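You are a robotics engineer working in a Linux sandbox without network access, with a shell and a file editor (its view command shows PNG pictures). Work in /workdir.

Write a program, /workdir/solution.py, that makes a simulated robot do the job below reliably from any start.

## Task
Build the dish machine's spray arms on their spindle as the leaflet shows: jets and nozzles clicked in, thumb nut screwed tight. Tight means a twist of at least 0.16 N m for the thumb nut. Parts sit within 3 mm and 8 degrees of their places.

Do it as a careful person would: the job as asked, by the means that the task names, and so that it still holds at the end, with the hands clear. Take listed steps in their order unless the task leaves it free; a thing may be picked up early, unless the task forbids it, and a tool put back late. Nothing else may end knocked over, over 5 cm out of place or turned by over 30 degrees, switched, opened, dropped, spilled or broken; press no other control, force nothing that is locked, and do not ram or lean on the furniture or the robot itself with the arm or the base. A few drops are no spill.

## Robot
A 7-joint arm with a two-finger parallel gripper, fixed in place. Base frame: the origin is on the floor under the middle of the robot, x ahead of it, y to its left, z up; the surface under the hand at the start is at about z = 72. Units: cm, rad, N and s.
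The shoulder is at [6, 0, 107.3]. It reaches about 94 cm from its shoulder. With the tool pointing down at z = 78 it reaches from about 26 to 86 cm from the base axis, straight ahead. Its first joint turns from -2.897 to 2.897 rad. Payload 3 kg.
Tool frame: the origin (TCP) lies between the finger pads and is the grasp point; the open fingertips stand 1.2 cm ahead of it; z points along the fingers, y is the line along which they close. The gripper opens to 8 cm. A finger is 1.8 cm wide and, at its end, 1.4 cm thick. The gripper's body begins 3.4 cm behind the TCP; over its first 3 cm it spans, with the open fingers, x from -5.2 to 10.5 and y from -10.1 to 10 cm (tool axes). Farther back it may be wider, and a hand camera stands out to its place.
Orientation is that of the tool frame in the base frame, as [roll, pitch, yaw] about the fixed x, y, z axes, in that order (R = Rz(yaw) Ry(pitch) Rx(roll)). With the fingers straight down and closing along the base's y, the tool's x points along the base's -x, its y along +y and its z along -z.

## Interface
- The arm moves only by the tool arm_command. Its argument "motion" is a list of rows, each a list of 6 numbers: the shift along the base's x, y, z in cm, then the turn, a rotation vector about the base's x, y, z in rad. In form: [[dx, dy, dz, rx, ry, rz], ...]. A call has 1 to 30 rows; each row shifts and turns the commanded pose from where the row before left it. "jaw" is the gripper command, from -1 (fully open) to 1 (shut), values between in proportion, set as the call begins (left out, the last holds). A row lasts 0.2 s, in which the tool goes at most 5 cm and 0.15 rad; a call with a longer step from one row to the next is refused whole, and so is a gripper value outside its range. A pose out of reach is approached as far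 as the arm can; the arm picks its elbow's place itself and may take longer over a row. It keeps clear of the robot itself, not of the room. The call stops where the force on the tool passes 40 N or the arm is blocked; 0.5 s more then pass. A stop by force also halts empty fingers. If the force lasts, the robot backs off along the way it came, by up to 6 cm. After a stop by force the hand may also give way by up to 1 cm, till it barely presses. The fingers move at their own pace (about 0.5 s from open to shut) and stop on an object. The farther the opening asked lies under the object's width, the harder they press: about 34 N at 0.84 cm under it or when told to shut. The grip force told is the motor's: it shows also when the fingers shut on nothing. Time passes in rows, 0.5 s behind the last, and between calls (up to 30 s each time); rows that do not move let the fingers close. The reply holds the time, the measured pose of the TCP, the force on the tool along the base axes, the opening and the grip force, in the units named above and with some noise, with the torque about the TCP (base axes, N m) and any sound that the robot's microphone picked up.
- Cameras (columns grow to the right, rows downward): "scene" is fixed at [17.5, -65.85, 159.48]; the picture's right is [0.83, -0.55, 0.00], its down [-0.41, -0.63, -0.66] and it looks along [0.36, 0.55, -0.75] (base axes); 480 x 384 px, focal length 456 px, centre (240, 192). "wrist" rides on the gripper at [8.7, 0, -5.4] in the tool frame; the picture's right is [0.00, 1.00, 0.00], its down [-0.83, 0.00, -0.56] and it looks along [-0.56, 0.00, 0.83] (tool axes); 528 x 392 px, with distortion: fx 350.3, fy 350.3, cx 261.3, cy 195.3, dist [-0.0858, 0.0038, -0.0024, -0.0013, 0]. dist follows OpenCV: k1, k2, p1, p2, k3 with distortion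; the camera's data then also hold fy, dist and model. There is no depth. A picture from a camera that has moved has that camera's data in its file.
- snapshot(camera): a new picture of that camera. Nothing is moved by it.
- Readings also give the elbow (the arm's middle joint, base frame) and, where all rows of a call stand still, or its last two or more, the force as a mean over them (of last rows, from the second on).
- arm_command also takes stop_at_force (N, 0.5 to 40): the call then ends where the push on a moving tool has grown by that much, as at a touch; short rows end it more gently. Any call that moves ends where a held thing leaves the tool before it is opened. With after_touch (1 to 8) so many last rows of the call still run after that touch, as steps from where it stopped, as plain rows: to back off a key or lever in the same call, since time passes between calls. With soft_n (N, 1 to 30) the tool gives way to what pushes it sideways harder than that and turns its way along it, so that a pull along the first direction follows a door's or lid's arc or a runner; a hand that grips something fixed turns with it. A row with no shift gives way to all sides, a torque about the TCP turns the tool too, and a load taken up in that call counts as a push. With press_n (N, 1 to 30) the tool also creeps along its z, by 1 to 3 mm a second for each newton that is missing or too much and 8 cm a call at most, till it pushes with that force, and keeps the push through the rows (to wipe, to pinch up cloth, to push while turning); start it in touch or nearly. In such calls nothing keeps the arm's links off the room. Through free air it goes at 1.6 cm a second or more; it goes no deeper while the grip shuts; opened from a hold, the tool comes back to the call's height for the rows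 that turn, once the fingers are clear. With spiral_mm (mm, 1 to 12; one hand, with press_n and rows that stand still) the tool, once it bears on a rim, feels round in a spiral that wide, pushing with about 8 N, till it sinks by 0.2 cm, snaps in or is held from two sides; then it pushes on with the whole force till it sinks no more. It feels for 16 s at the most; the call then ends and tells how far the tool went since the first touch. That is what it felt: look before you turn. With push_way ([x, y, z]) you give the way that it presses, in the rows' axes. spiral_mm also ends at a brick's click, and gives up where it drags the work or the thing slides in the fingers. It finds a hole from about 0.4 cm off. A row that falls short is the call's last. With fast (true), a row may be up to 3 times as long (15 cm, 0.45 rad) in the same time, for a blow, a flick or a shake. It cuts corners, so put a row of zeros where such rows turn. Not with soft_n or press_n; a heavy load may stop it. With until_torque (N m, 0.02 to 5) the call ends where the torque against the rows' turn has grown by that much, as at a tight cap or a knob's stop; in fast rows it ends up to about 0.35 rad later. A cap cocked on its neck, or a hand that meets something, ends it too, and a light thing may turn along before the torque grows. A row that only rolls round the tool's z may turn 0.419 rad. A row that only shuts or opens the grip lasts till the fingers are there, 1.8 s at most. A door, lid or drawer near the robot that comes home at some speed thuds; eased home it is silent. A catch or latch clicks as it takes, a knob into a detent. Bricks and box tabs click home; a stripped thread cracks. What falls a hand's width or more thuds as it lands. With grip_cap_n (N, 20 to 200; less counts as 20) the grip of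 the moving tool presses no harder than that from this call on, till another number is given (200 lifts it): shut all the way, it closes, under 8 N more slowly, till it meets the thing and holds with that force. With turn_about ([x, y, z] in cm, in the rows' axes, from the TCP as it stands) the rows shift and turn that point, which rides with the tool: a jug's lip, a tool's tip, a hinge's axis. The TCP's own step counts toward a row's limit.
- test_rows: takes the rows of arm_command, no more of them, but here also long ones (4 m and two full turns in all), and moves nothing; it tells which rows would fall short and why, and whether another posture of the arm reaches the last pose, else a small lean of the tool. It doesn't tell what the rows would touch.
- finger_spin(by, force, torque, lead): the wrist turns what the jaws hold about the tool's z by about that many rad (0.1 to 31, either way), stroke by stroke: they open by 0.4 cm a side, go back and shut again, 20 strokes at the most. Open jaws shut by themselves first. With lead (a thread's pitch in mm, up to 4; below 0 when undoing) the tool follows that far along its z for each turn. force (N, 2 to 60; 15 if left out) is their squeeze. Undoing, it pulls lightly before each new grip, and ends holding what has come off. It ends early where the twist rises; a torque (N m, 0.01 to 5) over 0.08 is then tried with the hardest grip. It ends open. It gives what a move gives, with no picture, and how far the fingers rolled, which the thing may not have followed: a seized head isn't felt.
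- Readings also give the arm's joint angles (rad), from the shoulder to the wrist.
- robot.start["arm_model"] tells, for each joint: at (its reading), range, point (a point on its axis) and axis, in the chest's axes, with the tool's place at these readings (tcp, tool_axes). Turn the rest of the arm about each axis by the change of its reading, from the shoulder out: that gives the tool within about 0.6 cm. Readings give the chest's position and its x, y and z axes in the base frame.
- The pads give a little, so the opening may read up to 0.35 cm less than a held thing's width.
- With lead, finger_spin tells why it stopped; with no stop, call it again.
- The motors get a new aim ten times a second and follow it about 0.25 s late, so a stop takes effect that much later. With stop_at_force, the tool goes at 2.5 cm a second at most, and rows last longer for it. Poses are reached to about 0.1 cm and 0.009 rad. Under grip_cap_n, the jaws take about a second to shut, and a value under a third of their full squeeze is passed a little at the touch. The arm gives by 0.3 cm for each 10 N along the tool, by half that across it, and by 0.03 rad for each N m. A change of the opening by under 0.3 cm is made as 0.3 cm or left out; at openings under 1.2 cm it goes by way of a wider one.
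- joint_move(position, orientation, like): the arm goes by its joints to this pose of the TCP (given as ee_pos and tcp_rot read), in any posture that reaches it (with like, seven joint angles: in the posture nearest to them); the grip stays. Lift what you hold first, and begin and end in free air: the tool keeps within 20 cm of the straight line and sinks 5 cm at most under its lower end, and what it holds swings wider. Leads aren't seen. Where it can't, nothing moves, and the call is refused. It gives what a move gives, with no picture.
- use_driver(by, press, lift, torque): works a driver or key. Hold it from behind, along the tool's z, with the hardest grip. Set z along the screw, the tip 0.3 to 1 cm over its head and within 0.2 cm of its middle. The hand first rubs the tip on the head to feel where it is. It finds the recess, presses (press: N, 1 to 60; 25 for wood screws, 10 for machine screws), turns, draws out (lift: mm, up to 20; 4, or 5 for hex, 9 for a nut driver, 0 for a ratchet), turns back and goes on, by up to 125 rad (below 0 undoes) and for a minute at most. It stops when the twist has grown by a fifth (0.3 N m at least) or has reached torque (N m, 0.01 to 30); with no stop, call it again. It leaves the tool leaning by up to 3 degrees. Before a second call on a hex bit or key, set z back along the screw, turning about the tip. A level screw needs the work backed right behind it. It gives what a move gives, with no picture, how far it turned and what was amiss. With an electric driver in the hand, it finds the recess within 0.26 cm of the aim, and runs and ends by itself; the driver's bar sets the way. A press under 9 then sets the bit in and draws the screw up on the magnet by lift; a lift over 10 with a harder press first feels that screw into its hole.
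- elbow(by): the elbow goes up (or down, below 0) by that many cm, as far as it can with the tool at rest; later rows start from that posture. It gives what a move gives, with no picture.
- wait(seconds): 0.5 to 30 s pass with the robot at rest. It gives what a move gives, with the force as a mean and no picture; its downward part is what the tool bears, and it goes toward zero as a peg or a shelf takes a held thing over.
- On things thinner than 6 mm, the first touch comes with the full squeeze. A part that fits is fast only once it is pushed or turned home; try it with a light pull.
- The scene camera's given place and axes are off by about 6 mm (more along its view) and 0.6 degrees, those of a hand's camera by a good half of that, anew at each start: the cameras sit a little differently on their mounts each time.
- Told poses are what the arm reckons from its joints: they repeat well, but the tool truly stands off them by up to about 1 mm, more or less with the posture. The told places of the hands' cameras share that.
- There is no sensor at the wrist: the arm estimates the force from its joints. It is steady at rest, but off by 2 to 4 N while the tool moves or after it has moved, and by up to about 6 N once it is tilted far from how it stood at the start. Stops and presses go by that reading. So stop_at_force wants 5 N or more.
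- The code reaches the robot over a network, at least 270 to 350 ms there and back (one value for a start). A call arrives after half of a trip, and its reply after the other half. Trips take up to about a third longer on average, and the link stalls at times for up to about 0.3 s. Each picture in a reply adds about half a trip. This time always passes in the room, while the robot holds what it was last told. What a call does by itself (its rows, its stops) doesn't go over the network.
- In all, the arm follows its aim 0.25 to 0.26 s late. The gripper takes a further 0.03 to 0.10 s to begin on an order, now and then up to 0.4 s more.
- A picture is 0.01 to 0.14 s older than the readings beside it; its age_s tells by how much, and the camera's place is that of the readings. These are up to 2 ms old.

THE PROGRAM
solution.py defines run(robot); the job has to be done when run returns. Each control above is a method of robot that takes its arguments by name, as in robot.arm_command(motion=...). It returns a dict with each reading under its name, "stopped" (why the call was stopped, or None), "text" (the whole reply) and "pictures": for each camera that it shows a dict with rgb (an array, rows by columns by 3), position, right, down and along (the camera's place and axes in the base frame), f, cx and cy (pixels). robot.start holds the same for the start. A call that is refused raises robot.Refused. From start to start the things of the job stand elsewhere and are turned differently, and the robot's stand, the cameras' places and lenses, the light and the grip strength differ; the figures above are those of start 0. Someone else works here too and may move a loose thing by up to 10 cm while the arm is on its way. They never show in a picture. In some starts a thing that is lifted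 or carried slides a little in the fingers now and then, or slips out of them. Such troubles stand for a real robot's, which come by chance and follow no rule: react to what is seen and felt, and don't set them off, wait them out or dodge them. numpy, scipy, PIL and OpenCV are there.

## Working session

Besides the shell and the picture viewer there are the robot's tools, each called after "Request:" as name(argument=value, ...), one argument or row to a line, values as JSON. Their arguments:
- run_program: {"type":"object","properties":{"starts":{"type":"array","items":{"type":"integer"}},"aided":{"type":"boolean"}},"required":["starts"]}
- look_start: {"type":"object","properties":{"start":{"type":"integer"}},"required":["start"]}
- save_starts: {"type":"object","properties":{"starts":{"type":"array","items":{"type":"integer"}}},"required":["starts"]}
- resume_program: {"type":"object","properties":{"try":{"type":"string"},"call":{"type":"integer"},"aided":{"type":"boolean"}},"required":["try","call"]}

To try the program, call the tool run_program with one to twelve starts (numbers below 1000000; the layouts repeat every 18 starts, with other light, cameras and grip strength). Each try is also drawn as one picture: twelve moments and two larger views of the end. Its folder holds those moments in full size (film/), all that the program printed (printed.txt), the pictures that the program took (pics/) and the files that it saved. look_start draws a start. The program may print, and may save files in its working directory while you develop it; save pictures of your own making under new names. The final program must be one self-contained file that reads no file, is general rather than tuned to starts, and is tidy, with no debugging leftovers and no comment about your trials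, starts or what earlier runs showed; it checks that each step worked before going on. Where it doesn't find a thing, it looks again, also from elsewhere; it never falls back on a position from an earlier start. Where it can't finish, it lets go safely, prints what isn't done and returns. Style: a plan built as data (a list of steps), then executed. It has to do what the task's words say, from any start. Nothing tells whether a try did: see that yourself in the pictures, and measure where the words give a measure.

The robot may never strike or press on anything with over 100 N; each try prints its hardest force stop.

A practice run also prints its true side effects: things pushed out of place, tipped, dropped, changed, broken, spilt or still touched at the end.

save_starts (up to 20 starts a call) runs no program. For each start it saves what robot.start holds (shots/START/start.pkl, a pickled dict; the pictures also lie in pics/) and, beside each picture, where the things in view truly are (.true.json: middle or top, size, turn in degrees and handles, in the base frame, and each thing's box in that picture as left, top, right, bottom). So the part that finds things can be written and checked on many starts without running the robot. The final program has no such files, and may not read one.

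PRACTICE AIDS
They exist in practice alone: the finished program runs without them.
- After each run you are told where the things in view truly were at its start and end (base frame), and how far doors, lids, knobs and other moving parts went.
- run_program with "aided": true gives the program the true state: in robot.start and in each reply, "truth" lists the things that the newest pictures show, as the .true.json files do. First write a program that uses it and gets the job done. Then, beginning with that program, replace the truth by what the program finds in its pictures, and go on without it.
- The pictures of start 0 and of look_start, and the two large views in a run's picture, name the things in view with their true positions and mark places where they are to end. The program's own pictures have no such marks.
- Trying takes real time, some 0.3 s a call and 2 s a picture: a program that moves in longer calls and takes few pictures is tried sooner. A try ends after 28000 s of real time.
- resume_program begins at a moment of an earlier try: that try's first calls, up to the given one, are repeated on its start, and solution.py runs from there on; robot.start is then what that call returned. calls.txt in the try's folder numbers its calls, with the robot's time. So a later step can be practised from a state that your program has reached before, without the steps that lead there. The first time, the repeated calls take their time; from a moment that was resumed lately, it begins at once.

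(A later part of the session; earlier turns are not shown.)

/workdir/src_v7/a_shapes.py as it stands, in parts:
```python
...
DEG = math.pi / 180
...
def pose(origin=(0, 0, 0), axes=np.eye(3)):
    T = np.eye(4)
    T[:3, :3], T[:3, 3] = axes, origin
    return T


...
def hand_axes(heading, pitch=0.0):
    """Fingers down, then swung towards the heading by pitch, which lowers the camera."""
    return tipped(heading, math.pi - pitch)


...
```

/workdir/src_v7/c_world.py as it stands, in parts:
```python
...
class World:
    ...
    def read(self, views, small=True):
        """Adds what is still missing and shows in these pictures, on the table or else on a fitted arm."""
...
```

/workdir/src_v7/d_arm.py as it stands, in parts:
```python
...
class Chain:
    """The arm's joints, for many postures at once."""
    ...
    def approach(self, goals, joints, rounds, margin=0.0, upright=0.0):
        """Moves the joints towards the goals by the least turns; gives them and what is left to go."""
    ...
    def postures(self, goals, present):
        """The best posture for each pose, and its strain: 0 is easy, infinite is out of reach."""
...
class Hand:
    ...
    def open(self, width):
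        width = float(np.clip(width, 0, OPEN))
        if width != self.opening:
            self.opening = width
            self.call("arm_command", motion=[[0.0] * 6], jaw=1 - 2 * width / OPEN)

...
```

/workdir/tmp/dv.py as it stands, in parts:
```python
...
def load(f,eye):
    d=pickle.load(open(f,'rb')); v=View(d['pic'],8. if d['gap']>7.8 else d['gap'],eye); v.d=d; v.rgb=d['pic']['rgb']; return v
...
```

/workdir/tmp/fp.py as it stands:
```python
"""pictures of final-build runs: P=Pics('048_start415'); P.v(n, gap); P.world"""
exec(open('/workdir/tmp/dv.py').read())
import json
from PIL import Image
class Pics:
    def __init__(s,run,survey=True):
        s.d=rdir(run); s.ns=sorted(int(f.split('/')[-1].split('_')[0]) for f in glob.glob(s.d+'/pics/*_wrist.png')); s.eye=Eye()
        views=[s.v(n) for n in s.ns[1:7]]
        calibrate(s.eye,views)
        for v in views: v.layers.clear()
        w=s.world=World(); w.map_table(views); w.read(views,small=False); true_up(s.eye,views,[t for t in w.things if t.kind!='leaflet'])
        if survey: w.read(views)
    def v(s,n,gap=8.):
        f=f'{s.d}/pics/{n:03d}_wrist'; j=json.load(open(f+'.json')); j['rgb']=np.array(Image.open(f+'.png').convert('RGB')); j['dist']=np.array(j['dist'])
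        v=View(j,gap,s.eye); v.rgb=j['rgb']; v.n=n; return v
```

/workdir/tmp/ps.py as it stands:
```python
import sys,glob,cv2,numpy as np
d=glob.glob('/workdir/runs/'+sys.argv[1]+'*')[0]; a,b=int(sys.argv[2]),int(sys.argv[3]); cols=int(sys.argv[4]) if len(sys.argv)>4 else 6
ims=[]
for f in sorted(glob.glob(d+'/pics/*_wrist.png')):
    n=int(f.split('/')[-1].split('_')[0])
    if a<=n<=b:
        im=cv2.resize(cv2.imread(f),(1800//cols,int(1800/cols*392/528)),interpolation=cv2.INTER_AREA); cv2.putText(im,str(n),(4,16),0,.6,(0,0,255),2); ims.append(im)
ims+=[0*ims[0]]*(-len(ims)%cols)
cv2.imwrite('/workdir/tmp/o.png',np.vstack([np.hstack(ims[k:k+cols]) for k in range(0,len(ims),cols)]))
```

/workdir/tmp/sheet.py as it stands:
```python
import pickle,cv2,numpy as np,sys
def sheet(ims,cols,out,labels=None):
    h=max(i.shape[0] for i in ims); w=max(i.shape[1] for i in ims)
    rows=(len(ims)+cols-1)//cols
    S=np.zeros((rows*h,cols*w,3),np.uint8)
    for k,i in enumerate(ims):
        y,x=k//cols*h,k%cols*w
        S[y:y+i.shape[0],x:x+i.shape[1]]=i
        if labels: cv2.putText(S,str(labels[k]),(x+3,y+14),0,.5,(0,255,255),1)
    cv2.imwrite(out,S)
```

View /workdir/tmp/o.png

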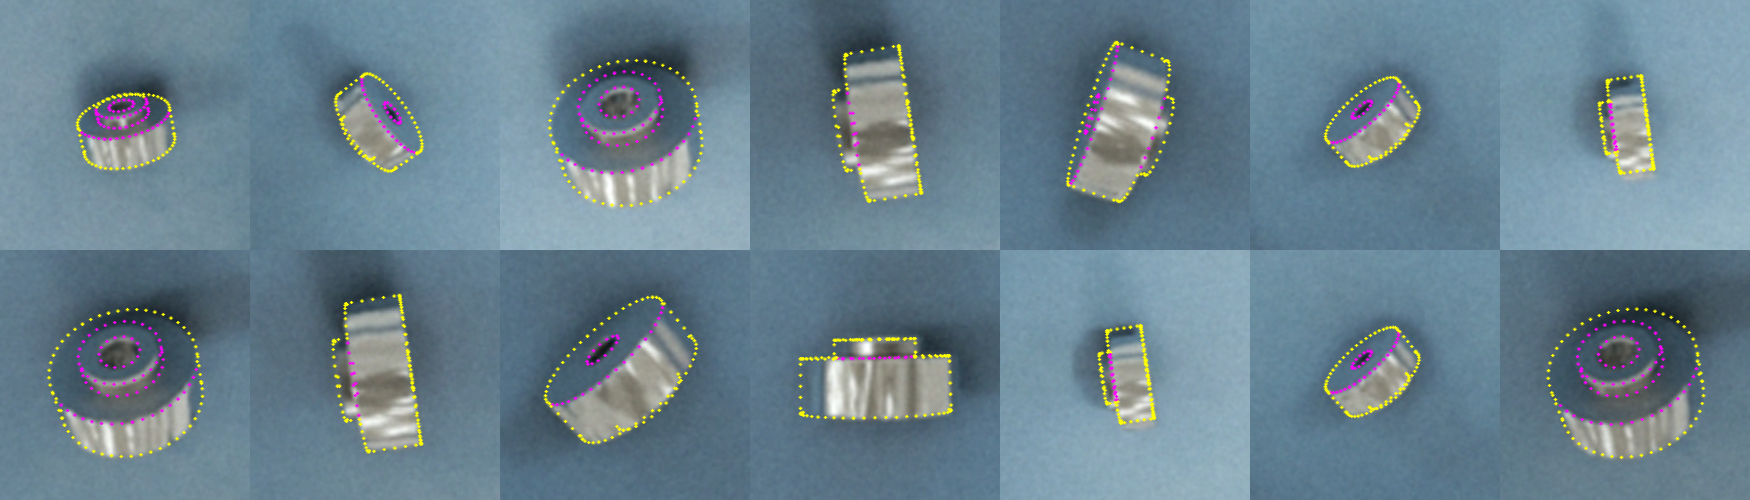

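```bash
cd /workdir; ls runs/048_start416/pics | grep wrist.png | sed 's/_wrist.png//' | tail -42 | tr '\n' ' '; tail -150 runs/048_start416/calls.txt | awk '{printf "%s%s%.1f ", $1,substr($4,1,1),$2-p; p=$2}'
```

```text
486 491 493 495 507 520 523 525 530 533 535 546 565 569 571 588 591 593 595 597 600 603 605 607 610 612 614 618 620 622 625 627 629 632 636 640 643 645 647 650 653 655 453a954.0 454a2.4 455a1.0 456a1.0 457a1.0 458a1.0 459a2.3 460s0.3 461a2.2 462a1.2 463a1.2 464a1.2 465a1.2 466a1.2 467a1.9 468a1.8 469a2.6 470a1.4 471a1.6 472s0.4 473a6.6 474a1.1 475s0.4 476a2.7 477s0.3 478a2.4 479a3.1 480a1.3 481a2.2 482s0.3 483a7.6 484a3.8 485s0.3 486a2.6 487s0.3 488a3.0 489a1.4 490a1.4 491a3.9 492a1.2 493a2.4 494a1.0 495a1.0 496a2.0 497s0.3 498a2.7 499a1.2 500a1.2 501a1.2 502a1.3 503a1.2 504a1.2 505a1.2 506a1.2 507a1.2 508a1.2 509a1.2 510a1.2 511a1.8 512a1.2 513a2.6 514a1.4 515a1.6 516s0.4 517a7.6 518a2.2 519a1.2 520s0.3 521a2.4 522s0.3 523a2.5 524a1.3 525a4.3 526a1.2 527a1.2 528a1.3 529a1.2 530a1.2 531a1.2 532a1.2 533a1.2 534a1.2 535a1.2 536a2.8 537a1.5 538s0.3 539a4.3 540a1.4 541s0.3 542a5.6 543s0.3 544a12.4 545s0.3 546a6.1 547s0.3 548a3.6 549s0.3 550a9.4 551a5.5 552s0.3 553a3.6 554s0.3 555a6.0 556s0.3 557a9.6 558a5.7 559s0.3 560a6.1 561s0.3 562a3.6 563s0.3 564a10.0 565a6.0 566s0.4 567a3.6 568s0.3 569a6.1 570s0.4 571a10.3 572a5.7 573s0.3 574a6.1 575s0.3 576a3.6 577s0.3 578a9.8 579a6.9 580s0.2 581a7.4 582a3.4 583s0.3 584a7.4 585a3.4 586a1.4 587s0.3 588a10.3 589a6.0 590s0.4 591a3.6 592s0.3 593a6.1 594s0.3 595a10.7 596a7.1 597s0.3 598a6.1 599s0.3 600a2.7 601s0.4 602a9.4 
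```

View /workdir/runs/048_start416/film.png

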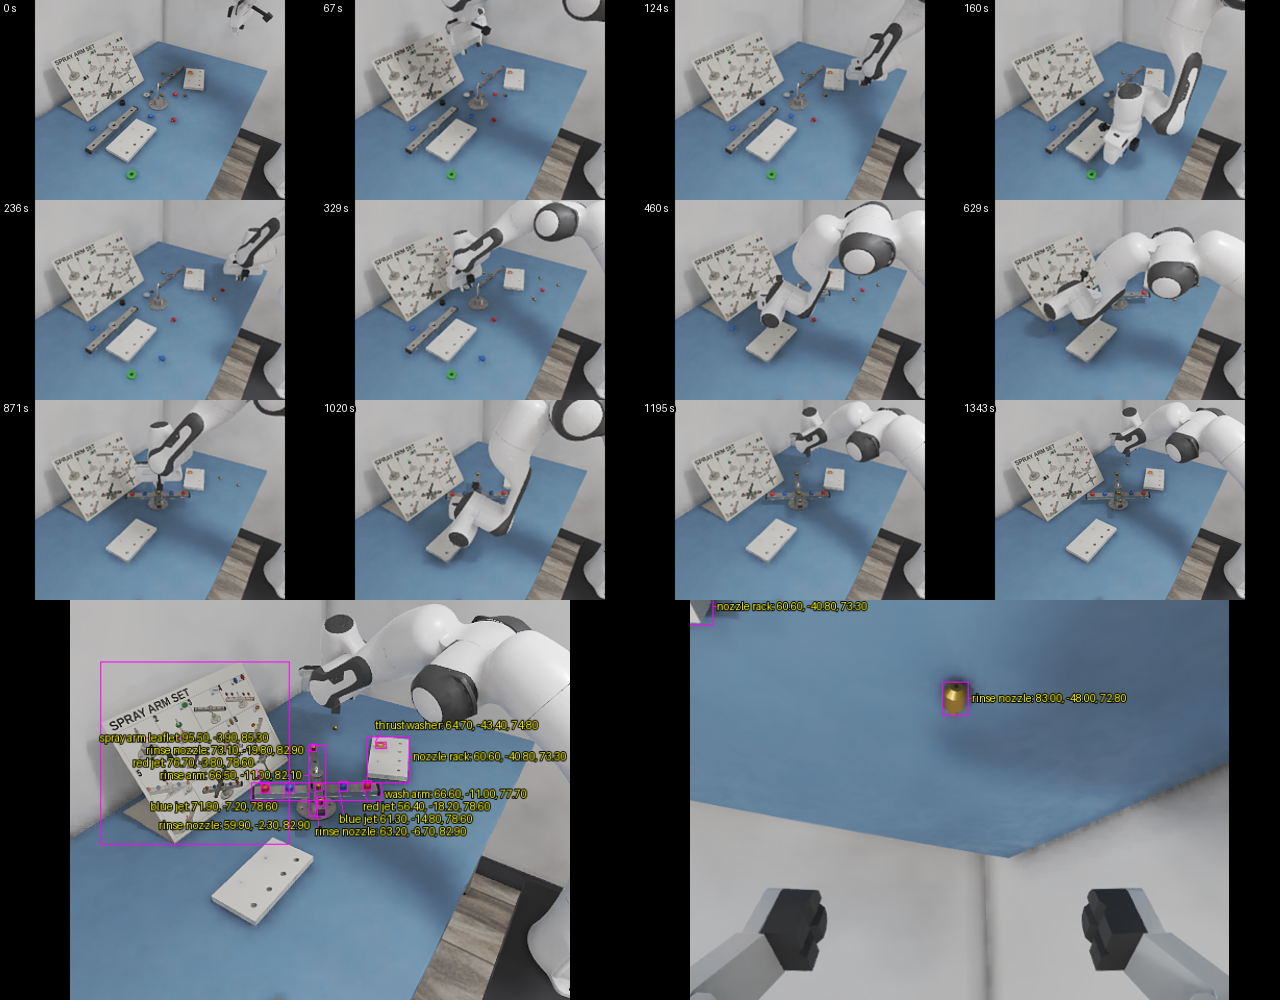

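```bash
cd /workdir && export OMP_NUM_THREADS=1 OPENBLAS_NUM_THREADS=1 && cat > tmp/t5.py <<'E'
exec(open('/workdir/tmp/dv.py').read())
st=pickle.load(open('shots/2/start.pkl','rb')); ch=Chain(st); q=np.array(st['joint angles']); print(ch.low,ch.high,ch.pivots[0],ch.pivots[1])
for z in (73,76,78,83):
  for name,head,pitches in (('box down',math.pi,(0,-20,-35,-45,-55,-65)),('cam down',0,(0,20,31,45))):
    out=[]
    for p in pitches:
        rs=np.arange(70,105,.5); T=[pose((6+r,0,z),hand_axes(head,p*DEG)) for r in rs]
        j,s=ch.postures(T,q); ok=np.isfinite(s); r0=rs[ok].max() if ok.any() else 0
        j0=np.tile(j[np.flatnonzero(ok)[-1]],(len(rs),1)); jj,e=ch.approach(np.array(T),j0,60,margin=0.02)
        out.append(f'{p}: {r0}/{rs[e<0.003].max()} q4={jj[e<0.003][-1,3]:.2f} q6={jj[e<0.003][-1,5]:.2f}')
    print(z,name,out)
E
python tmp/t5.py; cat runs/048_start423/printed.txt | cut -c1-200; python - <<'E'
for r in ('416','423'):
    L=[l.split() for l in open(f'/workdir/runs/048_start{r}/calls.txt') if l.split()[0].isdigit()]
    p=0;o=[]
    for w in L:
        o.append(f"{w[0]}{w[3][0]}{float(w[1])-p:.1f}" if w[3][0]!='s' else '|'); p=float(w[1])
    print(r,' '.join(o[380 if r=='423' else 200:455 if r=='416' else 800]))
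E
```

```text
[-2.862 -1.728 -2.862  0.105 -2.862 -0.576 -3.648] [2.862 1.728 2.862 3.037 2.862 3.124 2.077] [  6.01   0.   107.3 ] [  6.01   0.   107.3 ]
73 box down ['0: 79.0/79.5 q4=0.47 q6=1.17', '-20: 84.5/85.0 q4=0.53 q6=0.73', '-35: 87.0/87.5 q4=0.47 q6=0.43', '-45: 87.5/88.0 q4=0.47 q6=0.21', '-55: 87.0/87.5 q4=0.53 q6=-0.05', '-65: 84.5/85.5 q4=0.72 q6=-0.38']
73 cam down ['0: 79.0/79.5 q4=0.47 q6=1.17', '20: 84.5/85.0 q4=0.53 q6=0.73', '31: 86.5/87.0 q4=0.47 q6=0.52', '45: 87.5/88.0 q4=0.47 q6=0.21']
76 box down ['0: 79.5/80.0 q4=0.47 q6=1.21', '-20: 85.5/85.5 q4=0.63 q6=0.73', '-35: 88.0/88.0 q4=0.66 q6=0.38', '-45: 88.5/89.0 q4=0.55 q6=0.21', '-55: 88.5/88.5 q4=0.65 q6=-0.07', '-65: 87.0/87.5 q4=0.58 q6=-0.27']
76 cam down ['0: 79.5/80.0 q4=0.47 q6=1.21', '20: 85.5/85.5 q4=0.63 q6=0.73', '31: 87.5/87.5 q4=0.66 q6=0.48', '45: 88.5/89.0 q4=0.55 q6=0.21']
78 box down ['0: 80.0/80.0 q4=0.63 q6=1.17', '-20: 85.5/86.0 q4=0.59 q6=0.78', '-35: 88.5/89.0 q4=0.47 q6=0.50', '-45: 89.5/89.5 q4=0.61 q6=0.21', '-55: 89.0/89.5 q4=0.57 q6=0.00', '-65: 88.0/88.5 q4=0.52 q6=-0.21']
78 cam down ['0: 80.0/80.0 q4=0.62 q6=1.17', '20: 85.5/86.0 q4=0.59 q6=0.78', '31: 88.0/88.0 q4=0.65 q6=0.51', '45: 89.5/89.5 q4=0.61 q6=0.21']
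83 box down ['0: 80.0/80.5 q4=0.60 q6=1.25', '-20: 86.5/86.5 q4=0.67 q6=0.81', '-35: 89.5/90.0 q4=0.47 q6=0.58', '-45: 90.5/91.0 q4=0.52 q6=0.33', '-55: 91.0/91.0 q4=0.62 q6=0.05', '-65: 90.0/90.5 q4=0.47 q6=-0.11']
83 cam down ['0: 80.0/80.5 q4=0.60 q6=1.25', '20: 86.5/86.5 q4=0.67 q6=0.81', '31: 89.0/89.0 q4=0.64 q6=0.58', '45: 90.5/91.0 q4=0.52 q6=0.33']
Hitch: the nozzle did not click in
Hitch: the nozzle has fallen out of its socket
Hitch: there is no way to grip the nozzle
Hitch: there is no way to grip the nozzle
Hitch: there is no way to grip the nozzle
Hitch: there is no way to grip the nozzle
The spray arms are built.
416 201a3.3 | 203a3.0 204a1.2 205a1.2 206a1.2 207a1.2 208a1.6 209a2.4 210a2.6 211a1.4 212a1.6 | 214a5.8 215a1.2 | 217a2.7 | 219a2.5 220a3.2 221a1.2 222a2.2 | 224a7.6 225a2.3 | 227a2.7 | 229a2.3 230a1.4 231a1.4 232a3.7 233a1.2 234a3.0 235a1.0 236a3.3 | 238a2.2 239a1.3 240a1.2 241a1.2 242a1.2 243a1.2 244a2.0 245a1.2 246a2.7 247a1.4 248a1.6 | 250a6.4 251a1.1 | 253a2.6 | 255a2.5 256a3.2 257a1.2 258a2.2 | 260a8.0 261a3.2 | 263a2.5 | 265a2.2 266a1.4 267a1.4 268a4.0 269a1.3 270a3.0 271a1.7 272a1.0 273a1.8 274a1.0 275a3.3 | 277a2.0 278a1.2 279a1.2 280a1.2 281a1.2 282a1.3 283a2.0 284a1.2 285a2.6 286a1.4 287a1.6 | 289a7.7 290a3.4 291a1.2 | 293a2.8 | 295a2.4 296a3.2 297a1.2 298a2.3 | 300a7.7 301a3.6 | 303a2.6 | 305a2.5 306a1.4 307a1.4 308a2.8 309a1.2 310a3.0 311a1.0 312a1.0 313a3.1 | 315a2.0 316a1.2 317a1.2 318a1.3 319a1.2 320a1.2 321a1.6 322a1.2 323a2.4 324a1.6 | 326a9.0 327a1.2 | 329a3.5 | 331a2.9 332a3.0 333a1.7 334a2.2 | 336a3.7 | 338a1.9 339a1.6 340a6.4 341a1.3 342a1.6 343a1.2 | 345a2.2 346a5.9 347a1.4 | 349a2.9 | 351a2.2 352a3.2 353a1.3 354a2.2 | 356a4.2 | 358a1.9 359a1.6 360a5.2 361a1.3 362a1.6 363a1.2 | 365a2.1 366a3.9 | 368a2.8 | 370a2.5 371a3.0 372a1.2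 373a2.2 | 375a6.9 | 377a2.6 | 379a2.5 380a1.4 381a1.4 382a3.3 383a1.2 384a2.4 385a1.1 386a1.0 387a1.0 388a1.0 389a1.0 390a1.0 391a1.6 392a1.2 393a2.0 | 395a3.0 396a1.2 397a1.2 398a1.3 399a1.2 400a1.2 401a1.2 402a1.2 403a1.3 404a1.5 405a1.3 406a2.6 407a1.6 | 409a6.3 410a1.2 | 412a3.2 | 414a3.0 415a1.4 416a3.6 417a1.2 418a1.2 419a1.2 420a1.3 421a2.5 | 423a5.1 424a1.2 | 426a2.8 | 428a2.4 429a3.0 430a1.2 431a2.2 | 433a6.2 434a1.6 435a6.3 436a1.3 | 438a2.7 | 440a2.3 441a3.0 442a1.2 443a2.2 | 445a6.7 | 447a2.5 | 449a2.3 450a1.4 451a1.4 452a4.3 453a1.2 454a2.4 455a1.0
423 381a1.2 382a1.7 383a1.7 384a2.7 385a1.4 386a1.7 | 388a6.4 389a1.2 | 391a2.4 | 393a2.4 394a1.5 395a3.4 396a1.3 397a1.3 398a1.2 399a2.4 400a1.5 | 402a5.7 403a1.3 | 405a2.7 | 407a2.4 408a3.0 409a1.3 410a2.3 | 412a8.4 413a2.4 | 415a3.4 | 417a2.4 418a1.4 419a1.5 420a4.4 421a1.3 422a2.4 423a1.0 424a1.1 425a1.1 426a1.1 427a1.0 428a1.1 429a1.6 430a1.3 431a1.3 432a2.8 | 434a3.0 435a1.3 436a1.3 437a1.2 438a1.3 439a1.2 440a1.3 441a1.3 442a1.2 443a1.3 444a1.3 445a1.2 446a1.2 447a1.9 448a1.6 449a2.7 450a1.4 451a1.7 | 453a4.9 454a1.3 | 456a2.4 | 458a4.8 459a1.2 460a1.9 461a2.4 462a1.1 463a1.2 464a1.3 465a1.3 466a1.2 467a1.3 468a1.3 469a1.3 470a1.2 471a3.3 472a1.2 473a1.3 474a1.2 475a1.3 476a1.3 477a1.2 478a1.3 479a1.9 480a1.6 481a2.4 482a1.5 483a1.3 | 485a5.8 486a1.3 | 488a2.9 | 490a2.6 491a3.1 492a1.2 493a2.3 | 495a6.9 | 497a2.8 | 499a2.4 500a1.4 501a1.5 502a4.4 503a1.3 504a2.4 505a1.1 506a1.0 507a1.1 508a2.2 | 510a2.0 511a1.2 512a1.3 513a1.3 514a1.3 515a1.2 516a1.3 517a1.2 518a1.3 519a1.3 520a1.2 521a1.3 522a1.8 523a1.3 524a2.6 525a1.5 526a1.7 | 528a7.7 529a3.3 530a1.3 | 532a2.4 | 534a2.6 535a1.4 536a4.3 537a1.2 538a1.2 539a1.3 540a1.3 541a1.4 542a1.2 543a1.3 544a1.3 545a1.3 546a1.2 547a1.3 548a1.3 549a1.2 550a1.3 551a2.7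 552a1.4 | 554a2.3 | 556a2.6 | 558a2.6 | 560a4.2 561a1.3 562a1.9 563a2.4 564a1.3 565a1.3 566a1.2 567a1.3 568a1.3 569a1.3 570a1.2 571a3.9 572a1.3 573a1.3 574a1.2 575a1.3 576a1.2 577a1.3 578a1.3 579a1.2 580a2.1 581a1.2 582a2.5 583a1.5 584a1.2 | 586a7.6 587a1.2 | 589a2.9 | 591a2.6 592a3.2 593a1.3 594a2.3 | 596a7.9 597a3.9 | 599a2.8 | 601a2.6 602a1.5 603a1.5 604a3.5 605a1.3 606a2.4 607a1.1 608a1.0 609a1.0 610a1.1 611a1.1 612a1.0 613a1.7 614a1.5 615a1.2 616a2.3 | 618a2.2 619a1.3 620a1.2 621a1.2 622a1.3 623a1.2 624a1.3 625a1.2 626a1.3 627a1.3 628a1.3 629a1.7 630a2.0 631a2.7 632a1.5 633a1.6 | 635a6.3 636a1.3 | 638a2.4 | 640a3.3 641e1.5 642a1.5 643a1.3 644a1.7 645a2.4 646a1.3 647a1.3 648a1.2 649a1.3 650a1.2 651a3.5 652a1.3 653a1.2 654a1.3 655a1.3 656a1.2 657a1.3 658a1.3 659a1.2 660a1.3 661a1.2 662a1.3 663a1.7 664a1.7 665a2.4 666a1.5 667a1.3 | 669a2.4 670a1.5 671a2.9 672a1.3 673a1.2 674a1.3 675a1.3 676a1.3 677a1.3 678a1.2 679a1.5 680a1.2 681a2.3 | 683a3.7 684a1.4 | 686a5.7 | 688a2.5 689a2.6 | 691a7.4 692a3.0 | 694a9.6 | 696a2.0 697a6.0 698a4.5 699a1.2 700a6.7 701a1.3 702a2.0 703a4.3 704a1.3 | 706a2.9 707a5.4 | 709a4.1 710a32.9 711a1.5 | 713a6.2 | 715a3.7 | 717a11.9 718a32.9 | 720a7.6 721a3.5 | 723a6.2 | 725a11.4 726a33.9 | 728a4.0 | 730a6.1 | 732a10.3 733a32.3 | 735a6.2 | 737a2.8 | 739a4.1 740a3.1 | 742a4.0 743a1.2 | 745a3.2 746a1.5 747a3.0 748a1.3 749a2.5 | 751a4.9 | 753a1.8 754a3.0 755a1.3 756a1.8 757a1.2 758a6.2 | 760a3.7 | 762a2.4 763a3.0 764a1.3 765a2.2 | 767a8.0 768a4.5 | 770a2.9 | 772a2.6 773a1.5 774a1.4 775a3.2 776a1.2 777a2.5 778a1.0 779a1.1 780a2.1 | 782a2.2 783a1.3 784a1.3 785a1.2 786a1.3 787a1.2 788a1.3 789a1.2 790a1.3 791a1.7 792a2.1 793a2.6 794a1.5 795a1.6 | 797a6.4 798a1.3 | 800a2.5
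```

```bash
cd /workdir; ls; wc -l src/*
```

```text
final_045.py
final_048.py
pics
runs
shots
solution.py
src
src_v2
src_v3
src_v4
src_v5
src_v6
src_v7
start0
tmp
   265 src/a_shapes.py
   341 src/b_vision.py
   354 src/c_world.py
   357 src/d_arm.py
   382 src/e_plan.py
   710 src/f_job.py
  2409 total
```

```bash
cd /workdir; grep -n "def \|^class " solution.py
```

```text
28:def unit(v):
33:def spin(vector):
37:def turn_between(a, b):
42:def pose(origin=(0, 0, 0), axes=np.eye(3)):
48:def apply(T, points):
52:def shifted(T, by):
56:def nudged(T, step, pivot=None):
62:def level(angle):
66:def bearing(v):
70:def wrap(angle, period=2 * math.pi):
74:def tipped(heading, tilt):
79:def tilt_of(T):
83:def hand_axes(heading, pitch=0.0):
90:class Lathe:
93:    def __init__(self, profile, bore=0.0, at=(0, 0, 0), step=0.22, bevel=0.0):
114:    def _ring(self, corner, out, angles, along=None):
115:        def lift(rz):
122:    def edges(self, eye):
135:    def holds(self, points):
142:class Block:
145:    def __init__(self, low, high, step=0.5, frame=np.eye(4)):
159:    def edges(self, eye):
162:    def holds(self, points):
167:class Mark:
170:    def __init__(self, rows):
175:    def circle(cls, radius, at):
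178:    def edges(self, eye):
181:    def holds(self, points):
185:class Shape:
190:    def __init__(self, *solids, band=None, width=None, two_faced=False, on_fingers=False):
199:    def holds(self, points):
202:    def edges(self, eye):
213:def ring(radius, height):
218:class SprayArm(Shape):
221:    def __init__(self, half, bar, seat, hub, height, reaches, mouth):
286:def ramp(values, start, end):
290:def finger_boxes(gap):
295:def corners_of(boxes):
300:def lookup(image, pixels):
306:def blot(image, pixels, margin=0):
312:class Eye:
315:    def __init__(self):
321:class View:
324:    def __init__(self, picture, gap, eye):
340:    def camera(self):
343:    def pixels(self, points):
353:    def project(self, points):
356:    def frames(self, pixels, margin=3):
360:    def behind_fingers(self, points, margin=0.06):
368:    def shows(self, points, margin=3):
372:    def overlooks(self, shape, T):
376:    def layer(self, name):
382:    def _paint(self, name):
405:    def without(self, things):
416:    def contour(self, shape, T):
427:    def search(self, pixels, normals, reach, colour=None):
446:def adjust(sights, slack, passes, colour=None):
469:        def misses(numbers):
484:def edge_score(views, shape, T):
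495:def paint_score(views, shape, T, colour):
513:def bore_score(views, T):
525:def agreement(views, shape, T, colour):
537:def fit(views, shape, T, slack, passes, colour=None, pivot=None):
544:def fit_held(view, shape, hold):
553:    def refined(start, shift, turn, passes):
554:        def moved(x):
565:def pad_shape():
576:def calibrate(eye, views):
593:def true_up(eye, views, things):
597:    def placed(k, x):
616:class Thing:
626:    def shape(self):
630:    def colour(self):
634:    def middle(self):
638:    def small(self):
642:    def heading(self):
646:class Canvas:
651:    def __init__(self, views, height):
662:    def layer(self, name, hide=()):
670:    def peaks(self, image, least, apart):
677:    def stencil_match(self, image, shape, reach, headings):
695:def nearest_views(views, point, count=4):
702:def guesses(shape):
708:def underside(shape, T):
712:def at_rest(shape, T, floor=TABLE):
720:class World:
725:    def __init__(self):
730:    def all(self, kind):
733:    def one(self, kind):
736:    def loose(self, kind):
739:    def fitted(self):
742:    def movable(self):
745:    def lose(self, thing, near):
750:    def arms(self):
753:    def riders(self, arm):
756:    def stance(self, arm, heading, side=0):
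761:    def place(self, thing, at):
768:    def supposing(self, moves):
779:    def missing(self):
782:    def over(self, height):
786:    def ground(self, xy, under):
795:    def read(self, views, small=True):
807:    def _find_large(self, views, kind):
827:    def _find_small(self, canvas, kind, storey):
845:    def map_table(self, views):
858:    def on_table(self, point, margin):
861:    def ends(self):
868:    def in_sight(self, thing, views):
872:    def unhidden(self, thing, views):
876:    def recognise(self, thing, views):
889:    def follow_arms(self, views, held=()):
897:    def _follow_arm(self, arm, views):
900:        def refined(headings):
905:        def filled(at):
919:    def follow_stem(self, part, reach, views, clicked):
939:    def identify(self, views, kind, seed, known=None):
954:        def best(poses, turn, passes, count):
965:class Hitch(Exception):
974:class Chain:
977:    def __init__(self, start):
985:    def forward(self, joints):
997:    def forearms(self, joints):
1003:    def approach(self, goals, joints, rounds, margin=0.0, upright=0.0):
1023:    def postures(self, goals, present):
1053:def box_distance(points, boxes):
1061:class Obstacles:
1067:    def __init__(self, things, ends, without=()):
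1080:    def _room(self, points):
1083:    def away_from_ends(self, tool, room):
1088:    def fingers(self, tool, gap, with_table=True):
1094:    def body(self, tool):
1100:    def forearm(self, spine):
1103:    def load(self, shape, T):
1107:    def hand(self, tool, gap, held=None):
1118:def steps_between(a, b, stride=4.0, swing=0.13):
1124:def raised(tool, height, slant):
1131:class Hand:
1134:    def __init__(self, robot):
1141:    def measured(self):
1145:    def joints(self):
1149:    def gap(self):
1153:    def push(self):
1157:    def call(self, control, **arguments):
1165:    def rows(self, poses):
1168:    def follow(self, poses, **options):
1179:    def glide(self, poses):
1188:    def line(self, goal, stride=4.0):
1191:    def creep(self, goal):
1196:    def rise(self, by, stride=2.0):
1199:    def feel(self, goal, force, stride=0.3):
1203:    def tare(self):
1206:    def bear_down(self, force):
1219:    def open(self, width):
1225:    def turn_nut(self, by, torque, lead):
1231:    def look(self):
1235:    def route(self, goal, posture, obstacles, held):
1251:    def _crossing(self, a, b, posture, detour):
1268:    def _passes(self, way, obstacles, held):
1285:    def reaches(self, goal):
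1288:    def travel(self, goal, obstacles, held=None):
1305:    def unwind(self, goal, posture, obstacles):
1331:class Grip:
1341:def hand_pitch(hold):
1346:def upended(shape, T):
1351:def closings(part, to_fit):
1379:def grips(part, to_fit):
1404:def fitting_cost(shape, local, offsets=np.zeros((1, 3)), lenient=0.0):
1421:def aligned(tool, hold, seat):
1429:def hovering(tool, up=1.9):
1434:def mouth(arm, reach):
1439:def landing(tool, arm, reach):
1445:def laying(shape, hold):
1464:class Planner:
1470:    def __init__(self, hand, world):
1474:    def obstacles(self, *without, extra=()):
1477:    def best(self, obstacles, tools, costs, check, enough=6):
1500:    def crowding(obstacles, tool, gap, lifts=(0, 2, 5, 10), spare=0.12):
1510:    def grip(self, part, to_fit, extra=(), without=(), near=None):
1523:        def check(grip):
1538:    def shoving(self, part):
1551:        def check(index):
1563:    def threading(self, held, seat, spins=ROUND):
1568:        def check(index):
1575:    def plugging(self, held, arm, reach, extra=(), spins=ROUND):
1581:        def check(index):
1597:    def above(self, part, axes, height, gap, across):
1605:    def reaches(self, arm, reach, extra=()):
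1610:    def working_arms(self):
1621:    def spot(self, held, extra, choosy=True):
1638:            def check(index):
1652:    def _can_go_on(self, part, later, extra):
1656:    def viewpoint(self, point, distance, earlier=()):
1668:        def check(index):
1676:    def turning(self, arm, angle):
1685:        def check(index):
1720:class Job:
1723:    def __init__(self, robot):
1736:    def axis(self):
1739:    def on_spindle(self, height, heading=0.0):
1742:    def to_come(self, kind):
1746:    def nearest(self, parts):
1749:    def move(self, goal):
1757:    def views_from(self, tools):
1767:    def views_of(self, points, distance):
1775:    def sweep(self, places):
1783:    def survey(self):
1799:    def search(self):
1813:    def _read(self, views):
1820:    def study(self, part):
1827:    def recognise(self, part, views):
1832:    def measure_spindle(self):
1847:    def plan_grip(self, part, to_fit, near=None):
1851:    def uncover(self, part):
1864:    def clear_round(self, part):
1878:    def shove(self, start, end):
1893:    def take(self, part, to_fit=True):
1929:    def close_on(self, grip):
1948:    def check_hold(self):
1954:    def look_at_hold(self):
1963:    def holds_well(self):
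1969:    def let_go(self, play=1.2):
1973:    def lay(self):
1991:    def free_hand(self):
1995:    def fetch(self, kind):
2006:    def make_room(self):
2028:    def set_arms(self, headings, within):
2046:    def turn(self, arm, angle, way):
2058:    def cross_arms(self, within=3 * DEG):
2064:    def over_tip(self, spins=ROUND, heading=0.0):
2085:    def feel_in(self, tool, depth, enough):
2098:    def thread(self, kind):
2109:    def slip_on(self, kind):
2129:    def shows(self, part):
2133:    def sits(self, part, views):
2140:    def plug(self, kind, reach):
2150:    def set_in(self, kind, arm, reach):
2169:    def push_in(self, arm, reach):
2184:    def slide_in(self, tool, arm, reach):
2211:    def at_socket(self, arm, reach):
2219:    def right_stem(self, arm, reach):
2226:    def press_home(self, part, reach):
2253:    def straighten(self, part, reach):
2271:    def above(self, part, frame, height, gap, across):
2277:    def clicked_in(self, part, reach, pressed=False):
2291:    def over_socket(self, arm, reach):
2314:    def screw(self):
2335:    def spin_nut(self, by, torque, lead):
2340:    def unscrew(self, grip, tool):
2355:    def attempt(self, action, *arguments):
2366:    def recover(self, hitch):
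2402:def run(robot):
```

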